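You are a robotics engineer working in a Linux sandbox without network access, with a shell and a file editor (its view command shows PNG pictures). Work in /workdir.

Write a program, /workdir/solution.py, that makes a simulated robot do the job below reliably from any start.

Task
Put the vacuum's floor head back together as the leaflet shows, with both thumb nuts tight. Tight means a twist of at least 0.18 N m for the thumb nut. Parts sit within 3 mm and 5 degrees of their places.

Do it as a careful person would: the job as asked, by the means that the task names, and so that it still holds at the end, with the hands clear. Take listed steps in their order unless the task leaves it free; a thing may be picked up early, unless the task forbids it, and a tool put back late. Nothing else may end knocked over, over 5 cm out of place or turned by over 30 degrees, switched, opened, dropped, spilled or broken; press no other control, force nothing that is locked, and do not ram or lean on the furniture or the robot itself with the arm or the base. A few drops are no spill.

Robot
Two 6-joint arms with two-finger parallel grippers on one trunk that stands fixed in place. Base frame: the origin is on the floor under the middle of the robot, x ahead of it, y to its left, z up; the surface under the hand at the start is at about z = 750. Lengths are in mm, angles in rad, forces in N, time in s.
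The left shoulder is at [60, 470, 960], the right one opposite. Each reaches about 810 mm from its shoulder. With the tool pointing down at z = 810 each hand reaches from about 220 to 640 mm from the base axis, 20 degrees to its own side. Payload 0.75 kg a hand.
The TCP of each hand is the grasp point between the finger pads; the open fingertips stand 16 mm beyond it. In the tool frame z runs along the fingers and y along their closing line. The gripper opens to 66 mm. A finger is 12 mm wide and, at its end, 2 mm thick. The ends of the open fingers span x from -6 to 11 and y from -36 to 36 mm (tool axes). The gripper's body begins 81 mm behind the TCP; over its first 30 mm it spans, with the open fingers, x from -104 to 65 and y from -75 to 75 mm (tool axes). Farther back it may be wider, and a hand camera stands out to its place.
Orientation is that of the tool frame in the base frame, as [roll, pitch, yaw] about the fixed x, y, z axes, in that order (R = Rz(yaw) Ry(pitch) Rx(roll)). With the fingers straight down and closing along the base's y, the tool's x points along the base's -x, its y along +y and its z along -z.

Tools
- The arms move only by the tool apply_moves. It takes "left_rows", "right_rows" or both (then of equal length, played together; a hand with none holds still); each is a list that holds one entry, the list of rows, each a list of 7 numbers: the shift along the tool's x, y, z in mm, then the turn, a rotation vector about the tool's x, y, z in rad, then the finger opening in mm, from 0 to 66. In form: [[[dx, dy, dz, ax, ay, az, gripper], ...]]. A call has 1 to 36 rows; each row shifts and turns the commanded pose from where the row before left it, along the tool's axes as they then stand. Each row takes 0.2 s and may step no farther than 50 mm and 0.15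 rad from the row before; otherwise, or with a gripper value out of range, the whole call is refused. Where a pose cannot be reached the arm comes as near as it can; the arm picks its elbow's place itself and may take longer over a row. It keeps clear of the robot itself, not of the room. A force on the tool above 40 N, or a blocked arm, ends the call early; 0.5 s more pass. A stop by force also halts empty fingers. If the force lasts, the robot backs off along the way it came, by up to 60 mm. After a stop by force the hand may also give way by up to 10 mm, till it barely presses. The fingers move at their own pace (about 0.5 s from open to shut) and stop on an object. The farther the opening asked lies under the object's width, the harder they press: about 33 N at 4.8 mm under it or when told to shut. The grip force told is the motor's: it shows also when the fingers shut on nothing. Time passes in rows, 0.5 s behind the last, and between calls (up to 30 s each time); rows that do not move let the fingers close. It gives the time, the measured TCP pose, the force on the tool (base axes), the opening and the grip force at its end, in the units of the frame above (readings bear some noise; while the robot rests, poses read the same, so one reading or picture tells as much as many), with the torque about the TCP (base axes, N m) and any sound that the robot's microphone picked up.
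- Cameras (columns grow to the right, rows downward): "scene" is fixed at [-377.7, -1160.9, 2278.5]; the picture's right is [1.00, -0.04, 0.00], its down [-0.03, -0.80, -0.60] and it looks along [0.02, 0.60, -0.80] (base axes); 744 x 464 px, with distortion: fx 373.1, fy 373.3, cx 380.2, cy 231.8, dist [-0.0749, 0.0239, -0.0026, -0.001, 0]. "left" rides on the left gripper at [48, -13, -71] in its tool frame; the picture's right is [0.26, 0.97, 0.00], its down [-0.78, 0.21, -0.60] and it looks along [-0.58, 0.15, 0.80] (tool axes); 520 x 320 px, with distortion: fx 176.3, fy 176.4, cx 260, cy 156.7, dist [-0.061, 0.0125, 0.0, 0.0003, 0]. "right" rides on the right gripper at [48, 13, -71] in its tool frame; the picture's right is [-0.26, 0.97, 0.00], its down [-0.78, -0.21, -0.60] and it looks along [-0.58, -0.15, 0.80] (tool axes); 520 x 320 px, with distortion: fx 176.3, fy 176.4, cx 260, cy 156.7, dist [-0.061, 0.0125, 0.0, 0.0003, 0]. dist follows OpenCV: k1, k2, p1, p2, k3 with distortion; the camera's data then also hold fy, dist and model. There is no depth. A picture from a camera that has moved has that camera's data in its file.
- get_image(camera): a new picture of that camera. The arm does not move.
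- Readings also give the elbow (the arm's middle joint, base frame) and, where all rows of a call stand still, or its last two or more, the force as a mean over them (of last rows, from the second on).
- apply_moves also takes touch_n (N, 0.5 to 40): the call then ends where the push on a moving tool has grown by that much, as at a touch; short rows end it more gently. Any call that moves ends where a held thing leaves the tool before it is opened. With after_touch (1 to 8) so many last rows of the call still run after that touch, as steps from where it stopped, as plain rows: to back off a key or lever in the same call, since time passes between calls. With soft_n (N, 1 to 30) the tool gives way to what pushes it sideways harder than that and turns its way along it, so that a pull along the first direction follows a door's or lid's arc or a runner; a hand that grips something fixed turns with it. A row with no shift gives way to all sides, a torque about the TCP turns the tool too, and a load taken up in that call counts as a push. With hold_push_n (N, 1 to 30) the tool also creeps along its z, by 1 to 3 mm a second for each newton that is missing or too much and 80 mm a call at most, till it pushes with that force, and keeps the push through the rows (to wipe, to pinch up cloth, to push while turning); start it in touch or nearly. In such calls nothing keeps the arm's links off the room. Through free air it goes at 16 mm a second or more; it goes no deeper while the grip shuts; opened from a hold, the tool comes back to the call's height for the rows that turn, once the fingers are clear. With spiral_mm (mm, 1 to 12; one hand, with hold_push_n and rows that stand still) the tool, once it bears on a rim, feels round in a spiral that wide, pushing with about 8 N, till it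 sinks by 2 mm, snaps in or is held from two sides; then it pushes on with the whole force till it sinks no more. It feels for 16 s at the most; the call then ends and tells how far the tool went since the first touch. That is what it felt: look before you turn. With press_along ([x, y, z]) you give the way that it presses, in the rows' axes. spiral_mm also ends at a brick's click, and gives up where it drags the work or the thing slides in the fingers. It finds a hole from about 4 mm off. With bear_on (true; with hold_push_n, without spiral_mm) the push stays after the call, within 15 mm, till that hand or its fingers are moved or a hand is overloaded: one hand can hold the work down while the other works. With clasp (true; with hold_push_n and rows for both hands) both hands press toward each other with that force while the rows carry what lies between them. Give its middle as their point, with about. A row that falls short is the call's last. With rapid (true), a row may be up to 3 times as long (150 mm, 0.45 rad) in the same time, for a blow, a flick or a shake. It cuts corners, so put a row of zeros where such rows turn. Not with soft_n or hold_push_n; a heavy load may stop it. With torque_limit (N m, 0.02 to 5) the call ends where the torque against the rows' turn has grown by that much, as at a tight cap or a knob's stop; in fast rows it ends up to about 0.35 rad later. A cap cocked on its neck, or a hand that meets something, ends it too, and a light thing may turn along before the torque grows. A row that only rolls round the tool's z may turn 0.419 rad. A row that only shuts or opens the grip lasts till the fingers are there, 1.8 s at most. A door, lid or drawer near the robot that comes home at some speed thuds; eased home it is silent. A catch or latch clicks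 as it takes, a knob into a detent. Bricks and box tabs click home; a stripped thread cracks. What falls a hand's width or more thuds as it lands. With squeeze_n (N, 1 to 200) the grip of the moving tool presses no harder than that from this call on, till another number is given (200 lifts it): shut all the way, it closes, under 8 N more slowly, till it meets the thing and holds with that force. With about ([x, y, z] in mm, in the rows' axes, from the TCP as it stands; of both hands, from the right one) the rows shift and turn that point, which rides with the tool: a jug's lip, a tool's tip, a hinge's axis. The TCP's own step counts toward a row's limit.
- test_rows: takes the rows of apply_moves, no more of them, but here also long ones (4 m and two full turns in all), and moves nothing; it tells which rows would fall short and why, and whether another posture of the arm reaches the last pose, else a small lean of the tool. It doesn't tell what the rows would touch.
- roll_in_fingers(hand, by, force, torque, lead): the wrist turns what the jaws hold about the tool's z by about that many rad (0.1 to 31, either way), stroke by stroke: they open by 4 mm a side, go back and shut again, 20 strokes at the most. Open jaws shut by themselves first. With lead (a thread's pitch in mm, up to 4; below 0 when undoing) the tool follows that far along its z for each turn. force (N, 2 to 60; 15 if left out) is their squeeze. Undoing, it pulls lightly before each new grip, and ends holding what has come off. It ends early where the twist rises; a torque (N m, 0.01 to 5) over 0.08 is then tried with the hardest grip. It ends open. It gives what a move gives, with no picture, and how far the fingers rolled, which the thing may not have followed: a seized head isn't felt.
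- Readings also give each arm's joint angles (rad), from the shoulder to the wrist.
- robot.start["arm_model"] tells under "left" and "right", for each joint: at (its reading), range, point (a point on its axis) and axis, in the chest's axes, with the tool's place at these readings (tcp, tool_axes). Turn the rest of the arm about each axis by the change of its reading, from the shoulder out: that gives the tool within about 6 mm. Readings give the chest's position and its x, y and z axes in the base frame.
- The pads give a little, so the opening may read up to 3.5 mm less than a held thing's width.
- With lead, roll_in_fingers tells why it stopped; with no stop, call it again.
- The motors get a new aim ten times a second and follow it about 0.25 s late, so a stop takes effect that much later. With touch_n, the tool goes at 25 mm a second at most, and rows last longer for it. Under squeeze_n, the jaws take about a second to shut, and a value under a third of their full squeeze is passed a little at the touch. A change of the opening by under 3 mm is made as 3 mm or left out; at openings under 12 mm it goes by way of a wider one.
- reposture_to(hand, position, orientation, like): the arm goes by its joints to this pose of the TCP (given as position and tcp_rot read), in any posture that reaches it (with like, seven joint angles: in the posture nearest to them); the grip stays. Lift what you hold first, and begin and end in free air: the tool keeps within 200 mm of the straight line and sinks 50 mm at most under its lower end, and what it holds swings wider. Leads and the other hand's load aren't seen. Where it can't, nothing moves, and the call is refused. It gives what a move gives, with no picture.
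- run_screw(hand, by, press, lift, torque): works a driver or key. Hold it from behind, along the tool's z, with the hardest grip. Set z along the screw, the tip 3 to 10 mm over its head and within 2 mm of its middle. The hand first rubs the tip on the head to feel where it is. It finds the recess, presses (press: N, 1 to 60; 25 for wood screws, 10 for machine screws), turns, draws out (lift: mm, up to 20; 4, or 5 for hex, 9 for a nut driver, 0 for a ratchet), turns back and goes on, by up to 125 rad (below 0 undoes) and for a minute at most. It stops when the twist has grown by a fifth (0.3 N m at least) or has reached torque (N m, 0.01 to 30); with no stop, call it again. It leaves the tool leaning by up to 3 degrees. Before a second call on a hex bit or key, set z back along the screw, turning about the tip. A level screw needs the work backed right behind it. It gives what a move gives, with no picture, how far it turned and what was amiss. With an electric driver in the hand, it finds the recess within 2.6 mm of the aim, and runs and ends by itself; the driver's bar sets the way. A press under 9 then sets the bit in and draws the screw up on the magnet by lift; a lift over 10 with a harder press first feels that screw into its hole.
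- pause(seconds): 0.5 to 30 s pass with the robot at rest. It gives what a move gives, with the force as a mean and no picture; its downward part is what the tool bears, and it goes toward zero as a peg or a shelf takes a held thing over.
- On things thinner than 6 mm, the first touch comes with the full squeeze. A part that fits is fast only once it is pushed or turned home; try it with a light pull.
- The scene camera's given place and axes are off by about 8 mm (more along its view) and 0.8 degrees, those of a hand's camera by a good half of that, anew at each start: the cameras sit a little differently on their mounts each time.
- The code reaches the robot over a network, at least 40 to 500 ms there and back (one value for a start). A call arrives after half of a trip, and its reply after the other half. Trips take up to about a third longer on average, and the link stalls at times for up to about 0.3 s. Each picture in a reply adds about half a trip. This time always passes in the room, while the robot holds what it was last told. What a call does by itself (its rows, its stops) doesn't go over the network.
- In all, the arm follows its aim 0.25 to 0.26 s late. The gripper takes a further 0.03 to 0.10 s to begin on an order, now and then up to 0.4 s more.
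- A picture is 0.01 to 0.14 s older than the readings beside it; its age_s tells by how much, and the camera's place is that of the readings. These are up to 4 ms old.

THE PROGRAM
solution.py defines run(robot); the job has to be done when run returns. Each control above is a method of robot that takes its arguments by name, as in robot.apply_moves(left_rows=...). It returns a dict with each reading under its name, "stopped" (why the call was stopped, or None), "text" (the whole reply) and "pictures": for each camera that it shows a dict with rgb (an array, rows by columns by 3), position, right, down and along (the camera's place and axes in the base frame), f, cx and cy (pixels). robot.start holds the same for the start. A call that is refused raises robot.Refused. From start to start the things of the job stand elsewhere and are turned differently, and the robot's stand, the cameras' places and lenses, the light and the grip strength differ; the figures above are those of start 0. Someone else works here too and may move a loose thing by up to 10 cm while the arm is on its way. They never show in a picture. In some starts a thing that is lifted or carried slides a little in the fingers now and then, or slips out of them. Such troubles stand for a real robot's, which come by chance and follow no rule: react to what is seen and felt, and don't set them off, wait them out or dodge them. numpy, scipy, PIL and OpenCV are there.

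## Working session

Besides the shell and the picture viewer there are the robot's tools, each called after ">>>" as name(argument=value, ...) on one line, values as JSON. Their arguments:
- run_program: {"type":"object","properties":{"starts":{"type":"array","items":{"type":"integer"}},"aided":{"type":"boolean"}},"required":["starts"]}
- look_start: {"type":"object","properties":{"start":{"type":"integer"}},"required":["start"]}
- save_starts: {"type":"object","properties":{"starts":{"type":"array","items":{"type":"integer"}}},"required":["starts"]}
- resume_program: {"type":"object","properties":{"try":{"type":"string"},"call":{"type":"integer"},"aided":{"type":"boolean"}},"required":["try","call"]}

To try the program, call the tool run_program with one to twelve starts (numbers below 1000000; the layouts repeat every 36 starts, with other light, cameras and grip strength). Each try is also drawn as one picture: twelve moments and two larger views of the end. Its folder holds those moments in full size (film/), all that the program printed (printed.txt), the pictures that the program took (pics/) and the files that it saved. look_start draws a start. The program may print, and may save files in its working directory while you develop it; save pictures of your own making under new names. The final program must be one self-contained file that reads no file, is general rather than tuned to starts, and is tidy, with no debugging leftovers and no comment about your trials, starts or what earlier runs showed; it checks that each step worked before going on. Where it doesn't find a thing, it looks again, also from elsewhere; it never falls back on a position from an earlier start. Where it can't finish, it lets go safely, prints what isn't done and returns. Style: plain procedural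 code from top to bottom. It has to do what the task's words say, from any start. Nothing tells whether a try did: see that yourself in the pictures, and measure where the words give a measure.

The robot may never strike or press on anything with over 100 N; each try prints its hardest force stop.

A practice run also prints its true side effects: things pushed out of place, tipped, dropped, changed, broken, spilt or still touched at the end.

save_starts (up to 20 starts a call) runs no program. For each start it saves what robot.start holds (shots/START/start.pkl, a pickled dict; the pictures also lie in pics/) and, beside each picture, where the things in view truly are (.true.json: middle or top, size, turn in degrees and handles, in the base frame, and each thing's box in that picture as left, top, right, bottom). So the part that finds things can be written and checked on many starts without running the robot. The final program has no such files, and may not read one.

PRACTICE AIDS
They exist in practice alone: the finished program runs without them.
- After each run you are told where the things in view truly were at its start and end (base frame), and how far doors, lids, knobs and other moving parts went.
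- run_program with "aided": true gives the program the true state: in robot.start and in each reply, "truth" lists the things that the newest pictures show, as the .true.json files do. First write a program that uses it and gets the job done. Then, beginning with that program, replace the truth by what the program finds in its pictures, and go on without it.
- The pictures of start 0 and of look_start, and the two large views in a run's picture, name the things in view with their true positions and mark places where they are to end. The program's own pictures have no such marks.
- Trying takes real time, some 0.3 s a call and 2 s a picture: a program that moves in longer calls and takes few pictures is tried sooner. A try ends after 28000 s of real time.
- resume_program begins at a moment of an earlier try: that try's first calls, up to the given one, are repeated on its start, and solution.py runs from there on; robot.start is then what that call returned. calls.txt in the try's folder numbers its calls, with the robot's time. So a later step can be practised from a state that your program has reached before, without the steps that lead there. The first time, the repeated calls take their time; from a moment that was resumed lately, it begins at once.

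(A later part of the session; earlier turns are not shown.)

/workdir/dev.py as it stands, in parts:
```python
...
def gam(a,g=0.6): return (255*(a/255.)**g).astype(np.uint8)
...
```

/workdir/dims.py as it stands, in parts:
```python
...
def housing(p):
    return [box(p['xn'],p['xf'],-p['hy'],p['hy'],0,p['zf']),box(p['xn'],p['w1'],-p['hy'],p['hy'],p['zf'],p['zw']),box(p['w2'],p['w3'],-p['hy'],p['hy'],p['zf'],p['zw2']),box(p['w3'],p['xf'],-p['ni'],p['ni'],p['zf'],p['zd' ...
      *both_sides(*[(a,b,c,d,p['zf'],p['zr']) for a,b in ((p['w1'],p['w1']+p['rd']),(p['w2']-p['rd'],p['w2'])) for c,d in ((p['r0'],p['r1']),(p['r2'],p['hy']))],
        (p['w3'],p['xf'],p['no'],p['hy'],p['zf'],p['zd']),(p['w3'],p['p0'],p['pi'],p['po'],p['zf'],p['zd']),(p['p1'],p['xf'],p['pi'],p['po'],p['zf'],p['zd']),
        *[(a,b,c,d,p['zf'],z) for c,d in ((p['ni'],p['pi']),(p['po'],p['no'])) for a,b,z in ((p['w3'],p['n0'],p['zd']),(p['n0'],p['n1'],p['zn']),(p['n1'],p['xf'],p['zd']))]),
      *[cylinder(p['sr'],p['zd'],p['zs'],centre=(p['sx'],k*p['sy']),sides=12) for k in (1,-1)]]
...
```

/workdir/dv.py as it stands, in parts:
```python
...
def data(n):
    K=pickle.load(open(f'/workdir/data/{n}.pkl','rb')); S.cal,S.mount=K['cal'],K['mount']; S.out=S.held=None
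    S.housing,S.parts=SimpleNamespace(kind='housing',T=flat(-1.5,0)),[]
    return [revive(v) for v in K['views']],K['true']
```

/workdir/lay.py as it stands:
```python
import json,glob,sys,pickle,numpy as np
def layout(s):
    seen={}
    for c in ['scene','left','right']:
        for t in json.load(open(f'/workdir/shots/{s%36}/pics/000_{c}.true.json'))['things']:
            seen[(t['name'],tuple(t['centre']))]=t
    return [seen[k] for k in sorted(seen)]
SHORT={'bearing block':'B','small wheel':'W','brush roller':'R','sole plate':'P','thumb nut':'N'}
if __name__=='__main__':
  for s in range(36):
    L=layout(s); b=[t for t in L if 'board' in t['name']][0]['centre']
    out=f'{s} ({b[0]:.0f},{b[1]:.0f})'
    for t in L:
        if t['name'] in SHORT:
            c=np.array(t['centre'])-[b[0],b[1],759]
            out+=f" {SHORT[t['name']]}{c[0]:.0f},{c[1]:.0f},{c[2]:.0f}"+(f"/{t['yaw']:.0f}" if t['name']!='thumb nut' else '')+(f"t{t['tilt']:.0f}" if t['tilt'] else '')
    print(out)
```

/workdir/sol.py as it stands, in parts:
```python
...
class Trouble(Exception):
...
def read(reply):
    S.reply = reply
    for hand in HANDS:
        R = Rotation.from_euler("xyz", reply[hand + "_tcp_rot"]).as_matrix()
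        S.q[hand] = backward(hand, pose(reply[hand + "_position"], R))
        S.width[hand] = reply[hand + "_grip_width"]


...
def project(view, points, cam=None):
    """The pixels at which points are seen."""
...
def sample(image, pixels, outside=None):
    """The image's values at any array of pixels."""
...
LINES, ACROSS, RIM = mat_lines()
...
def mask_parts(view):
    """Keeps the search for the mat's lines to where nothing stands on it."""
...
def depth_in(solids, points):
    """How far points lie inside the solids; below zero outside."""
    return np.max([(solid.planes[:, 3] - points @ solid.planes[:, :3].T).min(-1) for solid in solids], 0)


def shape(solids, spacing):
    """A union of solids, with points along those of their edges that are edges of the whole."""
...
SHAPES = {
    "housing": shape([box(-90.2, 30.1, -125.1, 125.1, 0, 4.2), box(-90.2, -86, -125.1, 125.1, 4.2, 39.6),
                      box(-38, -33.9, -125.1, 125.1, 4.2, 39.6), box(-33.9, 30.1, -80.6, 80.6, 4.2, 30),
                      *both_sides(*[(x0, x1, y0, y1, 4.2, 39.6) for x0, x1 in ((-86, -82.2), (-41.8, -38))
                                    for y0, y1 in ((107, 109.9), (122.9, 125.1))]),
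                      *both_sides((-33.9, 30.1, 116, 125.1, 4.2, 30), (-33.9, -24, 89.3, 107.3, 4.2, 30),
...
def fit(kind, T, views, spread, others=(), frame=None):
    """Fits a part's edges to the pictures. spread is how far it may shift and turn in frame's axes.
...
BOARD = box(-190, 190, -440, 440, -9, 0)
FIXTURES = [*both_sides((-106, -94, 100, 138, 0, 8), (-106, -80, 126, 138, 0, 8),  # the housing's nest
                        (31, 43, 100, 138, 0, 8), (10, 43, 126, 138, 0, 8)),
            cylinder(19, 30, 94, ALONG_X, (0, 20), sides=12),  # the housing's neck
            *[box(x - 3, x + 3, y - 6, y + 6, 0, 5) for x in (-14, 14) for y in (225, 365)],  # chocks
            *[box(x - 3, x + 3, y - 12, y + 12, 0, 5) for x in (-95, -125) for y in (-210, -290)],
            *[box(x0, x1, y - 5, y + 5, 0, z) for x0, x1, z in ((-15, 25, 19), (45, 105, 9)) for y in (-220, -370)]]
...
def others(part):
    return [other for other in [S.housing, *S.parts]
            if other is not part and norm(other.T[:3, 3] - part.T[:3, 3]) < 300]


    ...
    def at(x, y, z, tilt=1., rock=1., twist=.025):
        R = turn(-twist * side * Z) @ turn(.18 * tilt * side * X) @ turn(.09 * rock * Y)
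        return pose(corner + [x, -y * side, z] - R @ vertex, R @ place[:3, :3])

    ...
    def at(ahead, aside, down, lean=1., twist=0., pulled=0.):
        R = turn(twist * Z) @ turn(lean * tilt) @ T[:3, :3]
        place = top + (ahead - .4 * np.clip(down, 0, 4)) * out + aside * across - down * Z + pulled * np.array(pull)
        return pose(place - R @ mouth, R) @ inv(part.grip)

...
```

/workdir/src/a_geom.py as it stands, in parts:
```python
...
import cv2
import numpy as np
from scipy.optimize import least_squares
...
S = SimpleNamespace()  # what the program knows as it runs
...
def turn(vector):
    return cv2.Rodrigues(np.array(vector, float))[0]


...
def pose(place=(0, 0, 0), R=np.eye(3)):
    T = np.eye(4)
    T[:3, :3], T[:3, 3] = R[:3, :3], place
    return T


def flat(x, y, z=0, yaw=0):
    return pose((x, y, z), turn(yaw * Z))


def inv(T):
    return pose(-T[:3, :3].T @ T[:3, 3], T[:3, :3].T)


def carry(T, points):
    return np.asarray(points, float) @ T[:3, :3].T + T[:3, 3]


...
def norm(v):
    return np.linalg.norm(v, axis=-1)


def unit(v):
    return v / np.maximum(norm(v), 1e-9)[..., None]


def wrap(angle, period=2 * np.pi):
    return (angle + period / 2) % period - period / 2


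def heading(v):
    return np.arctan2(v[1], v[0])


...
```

View /workdir/pics/a.png

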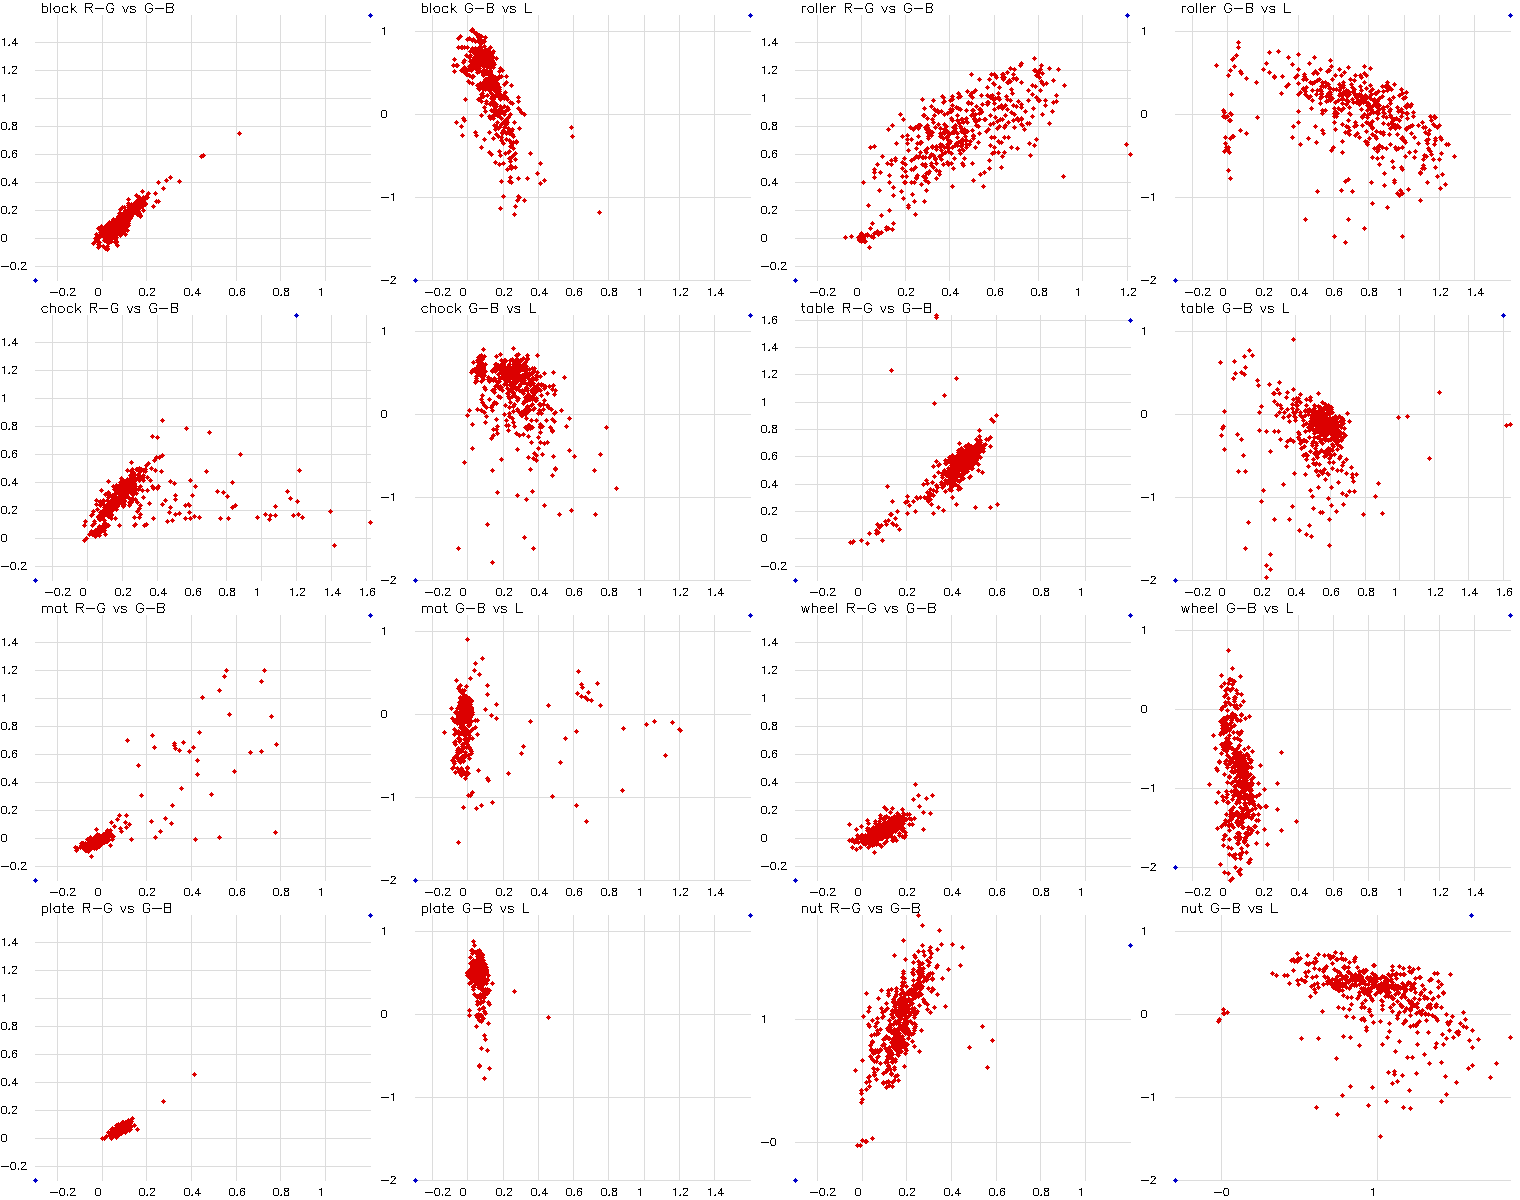

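```bash
cd /workdir; cat > src/f_detect.py <<'E'
# ---------------------------------------------------------------- finding the parts

CELL = 4
LATTICE = np.mgrid[-224:225:CELL, -476:477:CELL, -8:69:CELL].transpose(1, 2, 3, 0).astype(np.float32)
KINDS = ("plate", "roller", "nut", "wheel", "block")
# How a part can lie: its turn before the yaw, the range of yaws that differ, and how many to try.
RESTS = {"plate": [((0, 0, 0), 2 * np.pi, 60)], "roller": [((0, 0, 0), np.pi, 36)],
         "nut": [((0, 0, 0), 0, 1), ((0, .6, 0), 2 * np.pi, 8), ((0, np.pi / 2, 0), np.pi, 6)],
         "wheel": [((0, 0, 0), np.pi, 12), ((0, 1.06, 0), 2 * np.pi, 8)],
         "block": [((0, 0, 0), np.pi, 16), ((np.pi, 0, 0), np.pi, 16), ((0, np.pi / 2, 0), 2 * np.pi, 24)]}


def ramp(values, zero, one):
    return np.clip((values - zero) / (one - zero), 0, 1)


def likeness(view):
    """How much each pixel looks like each kind of part, by its colour against the mat's."""
    pixels = project(view, LINES[~RIM, 6])
    mat = sample(view.smooth, pixels)[sample(view.mat, pixels, 0) > .99]
    shade = np.log((view.smooth + 12) / ((np.median(mat, 0) if len(mat) else 100) + 12))
    light, red, green = shade.mean(2), shade[..., 0] - shade[..., 1], shade[..., 1] - shade[..., 2]
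    return [ramp(light, .1, .3) * ramp(red + green, .4, .25),
            ramp(green + .8 * light, .5, .75) * ramp(red, .1, .3),
            ramp(green - red, .3, .5) * ramp(red, .55, .35),
            ramp(2 * (red + green) - light, .6, 1) * ramp(red + green, .55, .35) * ramp(light, -.1, -.4),
            ramp(light + 2 * green, .15, .45) * ramp(green, .4, .27) * ramp(red, .3, .2)]


def votes(views):
    """For each kind, how well the pictures agree that it fills each cell of the lattice."""
    total, weights = np.zeros((len(KINDS), *LATTICE.shape[:3]), np.float32), .2
    for view in views:
        way = LATTICE - view.cam[:3, 3].astype(np.float32)
        pixels = project(view, LATTICE, view.cam.astype(np.float32))
        weight = sample(view.free, pixels, 0) * (unit(way) @ view.cam[:3, 2] > .4) * np.minimum(300 / norm(way), 1) ** 3
        total += np.array([sample(image.astype(np.float32), pixels) for image in likeness(view)]) * weight
        weights = weights + weight
    return total / weights


def filled(solids, T, margin):
    """The cells of the lattice that lie in solids at the pose T, or within margin of them."""
    corners, cells = carry(T, np.vstack([solid.corners for solid in solids])), np.zeros(LATTICE.shape[:3], bool)
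    near = np.all((LATTICE > corners.min(0) - margin) & (LATTICE < corners.max(0) + margin), -1)
    cells[near] = depth_in(solids, carry(inv(T), LATTICE[near])) > -margin
    return cells


def likely_poses(kind, volume, count):
    """The best few places for a part, each with its best turns, by laying its shape over the votes."""
    form, size = SHAPES[kind], (144, 270, 30)
    reach = form.size + 8
    points = np.mgrid[-reach:reach:3, -reach:reach:3, -min(reach, 30):min(reach, 30):2].reshape(3, -1).T
    depth = depth_in(form.solids, points)
    inside, around = points[depth > -(1.5 if kind == "plate" else 0)], points[(depth < -3) & (depth > -8)]
    points = np.r_[inside, around]
    weights = np.r_[np.full(len(inside), 1 / len(inside)), np.full(len(around), -1 / len(around))]
    spectrum, rests = scipy.fft.rfftn(volume.astype(np.float32), size), []
    for tilt, period, steps in RESTS[kind]:
        best, best_yaw = np.full(volume.shape, -1, np.float32), np.zeros(volume.shape, np.float32)
        for yaw in np.arange(steps) * period / steps:
            pattern = np.zeros(size, np.float32)
            np.add.at(pattern, tuple(np.round(-points @ (turn(yaw * Z) @ turn(tilt)).T / CELL).astype(int).T), weights)
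            scores = scipy.fft.irfftn(spectrum * scipy.fft.rfftn(pattern), size)[tuple(map(slice, volume.shape))]
            best_yaw[scores > best] = yaw
            best = np.maximum(best, scores)
        rests.append((turn(tilt), best, best_yaw))
    places = []
    for _ in range(count):
        scores = np.max([best for _, best, _ in rests], 0)
        near = norm(LATTICE - LATTICE.reshape(-1, 3)[scores.argmax()])
        poses = []
        for R, best, best_yaw in rests:
            cell = np.unravel_index(np.where(near < 13, best, -1).argmax(), best.shape)
            poses.append((best[cell], flat(*LATTICE[cell], best_yaw[cell]) @ pose(R=R)))
            best[near < min(.9 * form.size + 6, 40)] = -1
        places.append(poses)
    return places


def best_views(views, place):
    """The few pictures that show a place from nearest."""
    seeing = [view for view in views if sample(view.free, project(view, place[None]), 0)[0] > .99
              and unit(place - view.cam[:3, 3]) @ view.cam[:3, 2] > .4]
    return sorted(seeing, key=lambda view: norm(place - view.cam[:3, 3]))[:4]


def find_parts(views, kinds):
    """Looks in the pictures for one more part of each of the kinds listed, and adds those that it finds."""
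    volumes = votes([view for view in views if view.located]) * ~filled([BOARD, *FIXTURES], np.eye(4), 1)
    for kind in sorted(set(kinds), key=KINDS.index):
        taken = np.any([filled(SHAPES[part.kind].solids, part.T, 5) for part in [S.housing, *S.parts]], 0)
        found = []
        for poses in likely_poses(kind, volumes[KINDS.index(kind)] * ~taken, kinds.count(kind) + 2):
            tries = []
            for score, T in poses:
                if score > max(.08, .6 * max(pose[0] for pose in poses)):
                    part = SimpleNamespace(kind=kind, T=T, done=False)
                    part.T, share, count = fit(kind, T, best_views(views, T[:3, 3]), LOOSE[kind], others(part), T)
                    tries.append((score + share, part))
                    part.dbg = (score, share, count)
            if tries:
                found.append(max(tries, key=lambda item: item[0]))
                found[-1][1].all = [p.dbg for _, p in tries]
        found.sort(key=lambda item: -item[0])
        S.parts += [part for score, part in found[:kinds.count(kind)]]
        S.dbg[kind] = [p for _, p in found]


LOOSE = {"plate": [4, 4, 3, .03, .08, .04], "roller": [5, 3, 3, 0, .03, .04], "nut": [2, 2, 3, .2, .2, 0],
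         "wheel": [2.5, 2.5, 3, 0, .1, .15], "block": [2.5, 2.5, 3, .04, .04, .12]}
E
sed -i 's/^import numpy as np$/import numpy as np\nimport scipy.fft/' src/a_geom.py
cat > t24.py <<'E'
from dv import *
ALL=['plate','roller']+2*['nut','wheel','block']
def err(p,T):
    t=min([t for t in T if t.kind==p.kind],key=lambda t:norm(t.T[:3,3]-p.T[:3,3]),default=None)
    if t is None: return np.full(3,99.),0,0,0
    a=p.T[:3,2] if p.kind=='nut' else p.T[:3,0]
    per={'plate':2*np.pi}.get(p.kind,np.pi)
    tilt=np.degrees(np.arccos(abs(p.T[2,2])) if p.kind=='nut' else np.arcsin(abs(p.T[2,0])) if p.kind in('wheel','roller') else np.arccos(min(1,p.T[2,2])))
    return p.T[:3,3]-t.T[:3,3],0 if p.kind=='nut' else np.degrees(wrap(heading(a)-heading(t.T[:3,0]),per)),tilt,t.tilt
if __name__=='__main__':
  for n in eval(sys.argv[1]):
    V,T=data(n); t0=time.time(); S.dbg={}
    for v in V: mask_parts(v)
    find_parts(V,ALL); print(n,f'{time.time()-t0:.0f}s',len(T))
    for k,L in S.dbg.items():
        for p in L:
            d,yaw,tilt,tt=err(p,T); chosen=any(p is q for q in S.parts)
            bad=chosen and (norm(d)>(5 if k=='plate' else 3) or abs(yaw)>6 or abs(tilt-tt)>10)
            if len(sys.argv)>2 or bad or chosen and sum(p.dbg[:2])<.75 or not chosen and sum(p.dbg[:2])>.6:
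                print('  ','BAD' if bad else ' + ' if chosen else ' - ',k,p.T[:3,3].round(),d.round(1),f'yaw {yaw:.0f} tilt {tilt:.0f}/{tt:.0f}',' '.join(f'({a:.2f} {b:.2f} {c})' for a,b,c in p.all))
E
python t24.py "[38,46]" all
```

```text
38 7s 8
    +  plate [  87. -295.   12.] [-0.3 -0.3 -0.8] yaw 0 tilt 2/2 (0.32 0.82 3180)
    -  plate [ 134. -314.    7.] [ 47.4 -19.   -6. ] yaw 151 tilt 6/2 (0.31 0.18 3707)
    -  plate [ 148. -274.    9.] [60.5 21.  -3.9] yaw -138 tilt 2/2 (0.31 0.15 3604)
    +  roller [-25. 286.  16.] [-0.3  0.5  0.1] yaw -0 tilt 0/0 (0.35 0.79 688)
    -  roller [-67. 287.  16.] [-41.6   2.1   0.3] yaw -0 tilt 0/0 (0.30 0.63 629)
    -  roller [ 18. 284.  16.] [42.6 -1.3 -0.2] yaw -0 tilt 0/0 (0.25 0.56 723)
    +  nut [-167. -258.    8.] [-0.4 -0.4  1.5] yaw 0 tilt 1/0 (0.69 0.72 186) (0.68 0.70 182) (0.58 0.46 188)
    +  nut [-128. -140.    7.] [-0.6  0.   0.6] yaw 0 tilt 5/0 (0.59 0.75 208) (0.60 0.71 194) (0.54 0.47 206)
    -  nut [-170. -256.   29.] [-3.1  2.1 23.3] yaw 0 tilt 10/0 (0.28 0.40 180) (0.29 0.39 191) (0.28 0.35 189)
    -  nut [-179. -250.   56.] [-12.2   8.2  49.8] yaw 0 tilt 22/0 (0.27 0.36 192) (0.31 0.33 196) (0.32 0.30 189)
    +  wheel [ -76. -213.   20.] [-0.2 -0.6 -0.2] yaw -0 tilt 1/0 (0.49 0.64 465) (0.37 0.35 473)
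    +  wheel [-141. -340.   19.] [-0.5 -0.3 -0.7] yaw -1 tilt 1/0 (0.51 0.61 441) (0.36 0.31 427)
    -  wheel [-216.  -79.   53.] [-140.3  132.5   32.7] yaw -42 tilt 3/0 (0.50 0.11 124) (0.32 0.11 101)
    -  wheel [-220. -108.   52.] [-143.9  104.2   31.9] yaw -52 tilt 2/0 (0.46 0.10 124)
    +  block [-203.  144.    9.] [0.  0.2 0.4] yaw -1 tilt 0/0 (0.54 0.75 354) (0.50 0.70 298)
   BAD block [ 221. -244.   19.] [ 423.6 -387.9   10.4] yaw -11 tilt 177/0 (0.53 0.26 661) (0.56 0.26 617)
    -  block [  98. -339.   20.] [ 301.  -483.    10.9] yaw -19 tilt 89/0 (0.55 0.21 540)
    -  block [ 221. -132.   15.] [ 424.5 -276.3    6. ] yaw -10 tilt 2/0 (0.52 0.18 652) (0.53 0.17 567)
46 8s 8
   BAD plate [ 101. -325.    7.] [ 55.6 -30.   -8. ] yaw -156 tilt 2/0 (0.32 0.14 3804)
    -  plate [  92. -261.    9.] [46.9 34.3 -6.2] yaw -155 tilt 2/0 (0.35 0.11 3568)
    -  plate [  85. -219.    7.] [40.2 76.4 -7.7] yaw -155 tilt 1/0 (0.31 0.14 3612)
   BAD roller [-105.  345.   16.] [ 0.4  0.  -0. ] yaw 0 tilt 0/67 (0.43 0.69 620)
    -  roller [-113.  386.   15.] [-8.4 40.6 -0.5] yaw 0 tilt 0/67 (0.35 0.50 609)
    -  roller [-96. 306.  16.] [  8.9 -38.7   0.2] yaw 0 tilt 1/67 (0.34 0.49 631)
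    +  nut [ 137. -158.    6.] [ 1.1 -0.1 -0.3] yaw 0 tilt 6/0 (0.65 0.84 200) (0.64 0.79 200) (0.56 0.45 210)
    +  nut [ 132. -107.    6.] [0.6 0.1 0.3] yaw 0 tilt 4/0 (0.67 0.81 230) (0.64 0.80 229) (0.56 0.44 217)
    -  nut [ 129. -166.   22.] [-7.  -7.5 15.8] yaw 0 tilt 38/0 (0.31 0.37 229) (0.35 0.39 215) (0.34 0.34 202)
    -  nut [ 125. -117.   19.] [-5.8 -9.9 13. ] yaw 0 tilt 3/0 (0.26 0.41 232) (0.30 0.35 213) (0.30 0.35 208)
    +  wheel [-176. -340.   20.] [-0.3 -0.4 -0.5] yaw -3 tilt 0/0 (0.52 0.63 429) (0.33 0.41 406)
    +  wheel [-130. -406.   20.] [-0.6 -0.5 -0.3] yaw -1 tilt 1/0 (0.54 0.56 452) (0.38 0.35 465)
    -  wheel [-219. -116.   11.] [-42.7 224.5  -9. ] yaw -75 tilt 3/0 (0.50 0.23 124)
    -  wheel [-215. -117.   50.] [-38.9 223.3  30. ] yaw -75 tilt 2/0 (0.51 0.17 124) (0.34 0.15 131)
    +  block [-175.  128.   18.] [-0.3  0.1 -0.3] yaw -0 tilt 0/0 (0.57 0.72 498) (0.55 0.67 459) (0.35 0.29 498)
   BAD block [  -9. -262.   20.] [ 166.1 -389.8    2.1] yaw 33 tilt 179/0 (0.56 0.46 613) (0.56 0.50 513)
    -  block [ 213. -271.    5.] [ 387.5 -399.4  -13.2] yaw 29 tilt 178/0 (0.52 0.32 691) (0.55 0.34 631) (0.49 0.34 689)
    -  block [ 221. -110.   11.] [ 395.9 -238.3   -6.7] yaw 30 tilt 2/0 (0.53 0.22 616) (0.53 0.21 560)
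```

```bash
cd /workdir; python - <<'E'
s=open('src/f_detect.py').read()
a=s.index("def likely_poses"); b=s.index("            scores = scipy.fft.irfftn")
s=s[:a]+'''def template(kind, R):
    """Points that a part turned by R fills, and points beside it that it leaves free, with their weights."""
    corners = SHAPES[kind].hull @ R.T
    points = np.mgrid[tuple(slice(low - margin, high + margin, 2) for low, high, margin
                            in zip(corners.min(0), corners.max(0), (12, 12, .5)))].transpose(1, 2, 3, 0)
    inside = depth_in(SHAPES[kind].solids, points @ R) > -(1.1 if kind == "plate" else 0)
    away = 2 * cv2.distanceTransform((~inside.any(2)).astype(np.uint8), cv2.DIST_L2, 3)
    beside = ((away > 3) & (away < 11))[..., None] & inside.any((0, 1))
    return points[inside | beside], (inside / inside.sum() - beside / beside.sum())[inside | beside]


def likely_poses(kind, volume, count):
    """The best few places for a part, each with its best turns, by laying its shape over the votes."""
    form, size = SHAPES[kind], (144, 270, 30)
    spectrum, rests = scipy.fft.rfftn(volume.astype(np.float32), size), []
    floor = 45 * (np.abs(carry(inv(S.housing.T), LATTICE)[..., :2] + [30, 0]) < [70, 135]).all(-1)
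    for tilt, period, steps in RESTS[kind]:
        points, weights = template(kind, turn(tilt))
        best, best_yaw = np.full(volume.shape, -1, np.float32), np.zeros(volume.shape, np.float32)
        for yaw in np.arange(steps) * period / steps:
            pattern = np.zeros(size, np.float32)
            np.add.at(pattern, tuple(np.round(-points @ turn(yaw * Z).T / CELL).astype(int).T), weights)
'''+s[b:]
s=s.replace("        rests.append((turn(tilt), best, best_yaw))","        best -= ramp(LATTICE[..., 2] + (form.hull @ turn(tilt)[2]).min() - floor, 10, 40)\n        rests.append((turn(tilt), best, best_yaw))")
open('src/f_detect.py','w').write(s)
E
sed -i 's/abs(tilt-tt)>10)/abs(tilt-tt)>10 and k!="roller")/' t24.py; python t24.py "[38,46]" all
```

```text
38 8s 8
    +  plate [  87. -295.   12.] [-0.3 -0.3 -0.8] yaw 0 tilt 2/2 (0.73 0.82 3180)
    -  plate [  99. -260.   11.] [11.8 35.  -2.2] yaw 0 tilt 2/2 (0.53 0.49 2945)
    -  plate [ 129. -309.   14.] [ 41.8 -14.3   1.2] yaw 180 tilt 7/2 (0.52 0.36 3567)
    +  roller [-25. 285.  16.] [0.  0.5 0.2] yaw -0 tilt 0/0 (0.41 0.79 691)
    -  roller [-69. 287.  16.] [-43.6   2.2   0.1] yaw -0 tilt 0/0 (0.33 0.61 628)
    -  roller [ 16. 284.  16.] [41.3 -1.2 -0.2] yaw -0 tilt 0/0 (0.30 0.56 721)
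    +  nut [-167. -258.    7.] [-0.3 -0.4  1.3] yaw 0 tilt 1/0 (0.81 0.72 187) (0.81 0.69 183) (0.58 0.50 183)
    +  nut [-128. -140.    7.] [-0.6  0.   0.6] yaw 0 tilt 5/0 (0.69 0.75 208) (0.69 0.72 198) (0.54 0.47 206)
    -  nut [-170. -257.   32.] [-2.7  0.8 25.8] yaw 0 tilt 36/0 (0.32 0.43 231) (0.26 0.42 189)
    -  nut [-122. -151.   23.] [  4.8 -11.4  17.4] yaw 0 tilt 37/0 (0.26 0.32 193) (0.18 0.28 184)
    +  wheel [ -76. -213.   20.] [-0.2 -0.6 -0.2] yaw -0 tilt 1/0 (0.51 0.64 465) (0.48 0.34 483)
    +  wheel [-141. -340.   19.] [-0.5 -0.3 -0.7] yaw -1 tilt 1/0 (0.51 0.61 441) (0.46 0.31 427)
    -  wheel [-101.  -71.   28.] [-25.  141.    7.9] yaw -45 tilt 13/0 (0.37 0.25 377) (0.29 0.23 430)
    -  wheel [-216.  -81.   27.] [-140.4  131.2    6.8] yaw -49 tilt 1/0 (0.44 0.11 124) (0.32 0.20 197)
    +  block [-144.  334.   18.] [-0.   0.4  0.2] yaw 0 tilt 1/0 (0.49 0.81 627) (0.46 0.75 564) (0.33 0.31 543)
    +  block [-203.  144.    9.] [0.  0.2 0.3] yaw -1 tilt 0/0 (0.51 0.75 354) (0.47 0.70 298) (0.42 0.47 381)
    -  block [ 227. -245.   16.] [ 429.8 -389.     6.7] yaw -10 tilt 6/0 (0.51 0.28 690) (0.52 0.26 617) (0.39 0.31 647)
    -  block [ 222. -124.   14.] [ 425.4 -267.6    4.6] yaw -9 tilt 1/0 (0.48 0.17 615) (0.48 0.16 596) (0.41 0.17 575)
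46 8s 8
    +  plate [  45. -295.   14.] [-0.4 -0.3 -0.5] yaw -0 tilt 1/0 (0.73 0.81 3352)
    -  plate [  45. -258.   15.] [-0.4 37.   0.3] yaw -0 tilt 1/0 (0.52 0.49 3076)
    -  plate [  90. -295.   15.] [44.6 -0.4  0.1] yaw 180 tilt 1/0 (0.57 0.26 3810)
    +  roller [-105.  345.   16.] [0.4 0.  0. ] yaw 0 tilt 0/67 (0.53 0.69 620)
    -  roller [-97. 311.  16.] [  7.9 -34.2   0.2] yaw 0 tilt 1/67 (0.42 0.50 625)
    -  roller [-114.  389.   16.] [-9.1 43.8 -0.5] yaw 0 tilt 0/67 (0.42 0.50 607)
    +  nut [ 132. -107.    6.] [0.6 0.1 0.3] yaw 0 tilt 4/0 (0.76 0.81 230) (0.75 0.79 230) (0.53 0.54 185)
    +  nut [ 137. -158.    6.] [ 1.1 -0.2 -0.3] yaw 0 tilt 6/0 (0.74 0.84 199) (0.73 0.77 203) (0.52 0.51 180)
    -  nut [ 128. -160.   28.] [-8.3 -2.3 21.5] yaw 0 tilt 47/0 (0.43 0.37 184) (0.30 0.32 185)
    -  nut [ 120. -107.   23.] [-10.8   0.5  17.1] yaw 0 tilt 57/0 (0.39 0.39 189) (0.29 0.35 208)
    +  wheel [-176. -340.   20.] [-0.3 -0.4 -0.5] yaw -3 tilt 0/0 (0.53 0.63 429) (0.41 0.41 406)
    +  wheel [-131. -405.   20.] [-1.7 -0.3 -0.3] yaw -5 tilt 3/0 (0.50 0.51 432) (0.47 0.36 470)
    -  wheel [  16. -346.   15.] [144.6  59.   -5. ] yaw 7 tilt 62/0 (0.40 0.30 423) (0.36 0.34 376)
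    -  wheel [-217. -114.   16.] [-40.6 225.8  -4.2] yaw -66 tilt 3/0 (0.52 0.17 126) (0.40 0.20 129)
    +  block [-175.  128.   18.] [-0.3  0.1 -0.3] yaw -0 tilt 0/0 (0.54 0.72 498) (0.51 0.67 459) (0.37 0.29 471)
    +  block [-126.  336.   18.] [-0.1 -0.   0.4] yaw 0 tilt 0/0 (0.53 0.72 494) (0.52 0.73 451)
    -  block [ 205. -271.   10.] [ 380.3 -399.4   -7.8] yaw -88 tilt 86/0 (0.43 0.25 691) (0.39 0.33 632) (0.56 0.39 637)
    -  block [224.  -9.  17.] [ 399.1 -136.9   -0.9] yaw 29 tilt 179/0 (0.47 0.21 663) (0.49 0.22 622) (0.39 0.17 653)
```

```bash
cd /workdir; python - <<'E'
s=open('src/f_detect.py').read()
s=s.replace("            for score, T in poses:\n","            for rank, (score, T) in enumerate(poses):\n").replace("tries.append((score + share, part))","tries.append((score + share - .08 * (rank > 0), part))")
open('src/f_detect.py','w').write(s)
E
export OMP_NUM_THREADS=1 OPENBLAS_NUM_THREADS=1; (python t24.py "range(36,54)" > /tmp/a.txt &  sleep 2; python t24.py "range(54,72)" > /tmp/b.txt; wait); cat /tmp/a.txt /tmp/b.txt | grep -v -E "^    -  (roller|plate)" | awk '/^[0-9]/{printf "%s ", $1; next}{print "\n" $0}' | grep -v '^$' | cut -c1-150 | grep -v -E "^    -  (nut|wheel|block).*" | head -80; echo; cat /tmp/a.txt /tmp/b.txt | grep -E "^    -  (nut|wheel|block)" | python -c "
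import sys,re
for k in ('nut','wheel','block'): pass
L=[(l.split()[1],max(float(a)+float(b) for a,b in re.findall(r'\((\S+) (\S+) \d+\)',l)),max(float(b) for a,b in re.findall(r'\((\S+) (\S+) \d+\)',l))) for l in sys.stdin]
for k in ('nut','wheel','block'): print(k,sorted(round(s,2) for n,s,b in L if n==k)[-6:],sorted(b for n,s,b in L if n==k)[-6:])"
```

```text
36 
   BAD wheel [  16. -346.   15.] [197.8 -12.9  -5.4] yaw 37 tilt 67/0 (0.45 0.28 417) (0.46 0.37 369)
   BAD block [ 222. -283.   23.] [ 403.  -356.9    5. ] yaw 46 tilt 2/0 (0.49 0.29 680) (0.50 0.34 626)
   BAD block [206.  91.   9.] [386.7  16.8  -9.3] yaw -30 tilt 91/0 (0.44 0.25 628) (0.44 0.24 578) (0.50 0.30 585)
37 
   BAD block [ 218. -237.    6.] [ 391.9 -289.5  -12.4] yaw -83 tilt 5/0 (0.47 0.39 638) (0.46 0.39 567) (0.55 0.35 594)
38 
39 
   BAD block [201. 123.   7.] [364.8  -2.1 -11.2] yaw 75 tilt 86/0 (0.46 0.25 587) (0.46 0.29 509) (0.51 0.39 572)
   BAD block [ 221. -255.   22.] [ 384.7 -380.2    4.4] yaw 53 tilt 4/0 (0.50 0.30 640) (0.50 0.33 619) (0.33 0.29 691)
40 
41 
   BAD block [ 225. -239.   11.] [ 375.8 -290.1   -6.5] yaw -29 tilt 7/0 (0.52 0.39 633) (0.53 0.40 567) (0.41 0.39 659)
42 
   BAD wheel [-213.   39.   30.] [-75.2   1.2   9.6] yaw -24 tilt 4/0 (0.53 0.28 133) (0.45 0.24 126)
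43 
   BAD block [209. 138.  -3.] [377.8 103.5 -21.2] yaw 86 tilt 87/0 (0.36 0.24 659) (0.40 0.28 625) (0.58 0.39 651)
   BAD block [ 207. -238.   -3.] [ 375.9 -272.3  -21.2] yaw 22 tilt 86/0 (0.38 0.36 639) (0.37 0.38 584) (0.58 0.32 569)
44 
   BAD nut [-199. -212.    5.] [-0.2 -0.2  3.5] yaw 0 tilt 38/33 (0.79 0.48 163) (0.81 0.64 178) (0.60 0.46 188)
   BAD block [ 228. -292.   14.] [ 346.8 -568.8   -4.4] yaw 51 tilt 5/0 (0.54 0.34 649) (0.55 0.35 607) (0.43 0.32 691)
45 
46 
47 
   BAD block [ 207. -245.    6.] [ 371.2 -162.   -12.1] yaw -68 tilt 84/0 (0.39 0.32 678) (0.39 0.33 590) (0.56 0.48 561)
   BAD block [221. 129.   9.] [364.1 115.1  -9.5] yaw -15 tilt 3/0 (0.53 0.28 652) (0.53 0.29 599) (0.51 0.25 647)
48 
49 
   BAD block [ 208. -266.   15.] [ 330.4 -337.7   -3.5] yaw 3 tilt 88/0 (0.45 0.32 657) (0.43 0.36 623) (0.52 0.36 634)
50 
   BAD wheel [-165.  -84.   15.] [-3.3 -5.3 -5. ] yaw 10 tilt 7/0 (0.46 0.43 386) (0.42 0.35 348)
   BAD block [ 221. -253.    9.] [ 410.  -379.1   -9. ] yaw -83 tilt 5/0 (0.55 0.37 644) (0.55 0.40 568) (0.50 0.39 646)
51 
   BAD wheel [-221.  -69.   32.] [-160.7  221.3   12.5] yaw 23 tilt 0/0 (0.45 0.29 116) (0.32 0.26 184)
   BAD block [ 227. -241.   14.] [ 364.1 -293.4   -3.7] yaw -53 tilt 6/0 (0.52 0.32 649) (0.53 0.35 589) (0.40 0.34 672)
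52 
   BAD roller [103. 400.  16.] [ 5.1 -6.8  0.3] yaw 0 tilt 2/67 (0.51 0.54 566)
   BAD wheel [-219.   73.    8.] [-34.6  36.4 -12. ] yaw 60 tilt 3/0 (0.44 0.27 218) (0.29 0.24 215)
53 
54 
   BAD block [ 220. -239.    8.] [ 354.1 -321.5   -9.6] yaw 63 tilt 5/0 (0.52 0.35 633) (0.52 0.39 567) (0.50 0.36 648)
55 
56 
57 
   BAD block [ 222. -263.   22.] [ 406.5 -252.7    4. ] yaw -19 tilt 2/0 (0.51 0.33 664) (0.52 0.38 633) (0.33 0.36 691)
58 
59 
   BAD roller [ 21. 132.  19.] [ -0.5 -49.1   3.3] yaw -0 tilt 1/0 (0.34 0.52 539)
   BAD nut [-102. -181.   11.] [-21.1  -0.6   4.9] yaw 0 tilt 5/0 (0.39 0.51 204) (0.40 0.49 208) (0.33 0.29 187)
    +  nut [ -81. -181.    7.] [-0.1 -0.5  0.8] yaw 0 tilt 5/0 (0.26 0.46 209) (0.27 0.35 219) (0.22 0.26 210)
   BAD wheel [-170. -266.   21.] [-17.7   0.2   1.3] yaw 3 tilt 4/0 (0.35 0.39 336) (0.40 0.30 367)
   BAD wheel [ 54. -32.  23.] [208.9 -64.3   3.3] yaw 79 tilt 66/0 (0.46 0.24 493) (0.52 0.26 464)
   BAD block [-127.  288.   18.] [  0.  -49.5   0.2] yaw -0 tilt 1/0 (0.46 0.67 593) (0.44 0.63 513) (0.36 0.29 561)
   BAD block [ 219. -263.   11.] [ 346.  -600.7   -7.5] yaw -8 tilt 5/0 (0.48 0.31 678) (0.46 0.33 624) (0.44 0.31 631)
60 
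61 
62 
   BAD block [ 207. -256.    7.] [ 395.1 -454.7  -11.5] yaw 35 tilt 85/0 (0.40 0.30 636) (0.39 0.34 571) (0.56 0.39 551)
63 
   BAD wheel [-141. -323.   23.] [-6.1 -4.6  2.7] yaw -88 tilt 2/0 (0.49 0.39 439) (0.46 0.38 402)
   BAD wheel [-217.  102.   10.] [-68.5  62.1 -10.1] yaw -66 tilt 1/0 (0.47 0.18 220) (0.32 0.18 218)
64 
   BAD wheel [ -74. -233.   19.] [-4.1 -8.  -1.4] yaw 28 tilt 1/0 (0.54 0.42 429) (0.52 0.51 426)
   BAD block [ 223. -242.   10.] [  95.3 -354.4   -8. ] yaw -35 tilt 7/0 (0.55 0.36 672) (0.56 0.41 598) (0.48 0.40 652)
   BAD block [ 222. -208.   15.] [  93.8 -320.4   -3.1] yaw -37 tilt 6/0 (0.47 0.39 563) (0.48 0.42 490) (0.43 0.39 565)
65 
   BAD wheel [  11. -350.   27.] [104.4 -29.    6.7] yaw 48 tilt 1/0 (0.47 0.25 429) (0.40 0.37 368)
66 
   BAD wheel [-130.  -46.   22.] [-0.6 -7.   1.7] yaw -7 tilt 0/0 (0.41 0.40 479) (0.43 0.28 496)
67 
   BAD block [ 222. -251.    7.] [ 117.2 -414.6  -10.6] yaw -89 tilt 6/0 (0.53 0.36 652) (0.53 0.41 582) (0.50 0.33 652)
68 
69 
70 
   BAD wheel [-155.  -49.   23.] [-1.  -6.2  2.6] yaw -25 tilt 65/0 (0.35 0.31 425) (0.49 0.34 451)
71 
   BAD block [ 218. -311.    6.] [ 381.6 -394.2  -11.5] yaw -2 tilt 5/0 (0.47 0.37 612) (0.46 0.39 566) (0.52 0.38 581)

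nut [0.89, 0.91, 0.92, 0.97, 0.98, 1.04] [0.49, 0.5, 0.51, 0.51, 0.51, 0.52]
wheel [0.81, 0.81, 0.83, 0.86, 0.87, 0.88] [0.39, 0.39, 0.4, 0.4, 0.45, 0.49]
block [0.97, 0.98, 0.99, 1.01, 1.02, 1.07] [0.42, 0.42, 0.43, 0.44, 0.44, 0.49]
```

```bash
cd /workdir; cat > t25.py <<'E'
from dv import *
ims=[]
kind=sys.argv[1]
for n,xy in eval(sys.argv[2]):
    V,T=data(n); t=min([t for t in T if t.kind==kind],key=lambda t:norm(t.T[:2,3]-xy)); row=[]
    for v in best_views(V,t.T[:3,3]):
        mask_parts(v); L=likeness(v)[KINDS.index(kind)]; c=project(v,t.T[:3,3]).round().astype(int)+40
        a=np.pad(gam(v.rgb,.7),((40,40),(40,40),(0,0)))[c[1]-26:c[1]+26,c[0]-26:c[0]+26]; b=np.pad((L*255).astype(np.uint8),40)[c[1]-26:c[1]+26,c[0]-26:c[0]+26]
        row+=[a,np.dstack([b]*3)]
    while len(row)<8: row.append(row[0]*0)
    ims.append(cv2.resize(np.hstack(row),None,fx=3.5,fy=3.5,interpolation=cv2.INTER_CUBIC))
cv2.imwrite('pics/a.png',np.vstack(ims)[...,::-1])
E
python t25.py wheel "[(36,(-182,-333)),(50,(-162,-79)),(63,(-135,-318)),(63,(-149,40)),(64,(-70,-225)),(65,(-93,-321)),(66,(-129,-39)),(70,(-154,-43))]"
```

```text
(no output)
```

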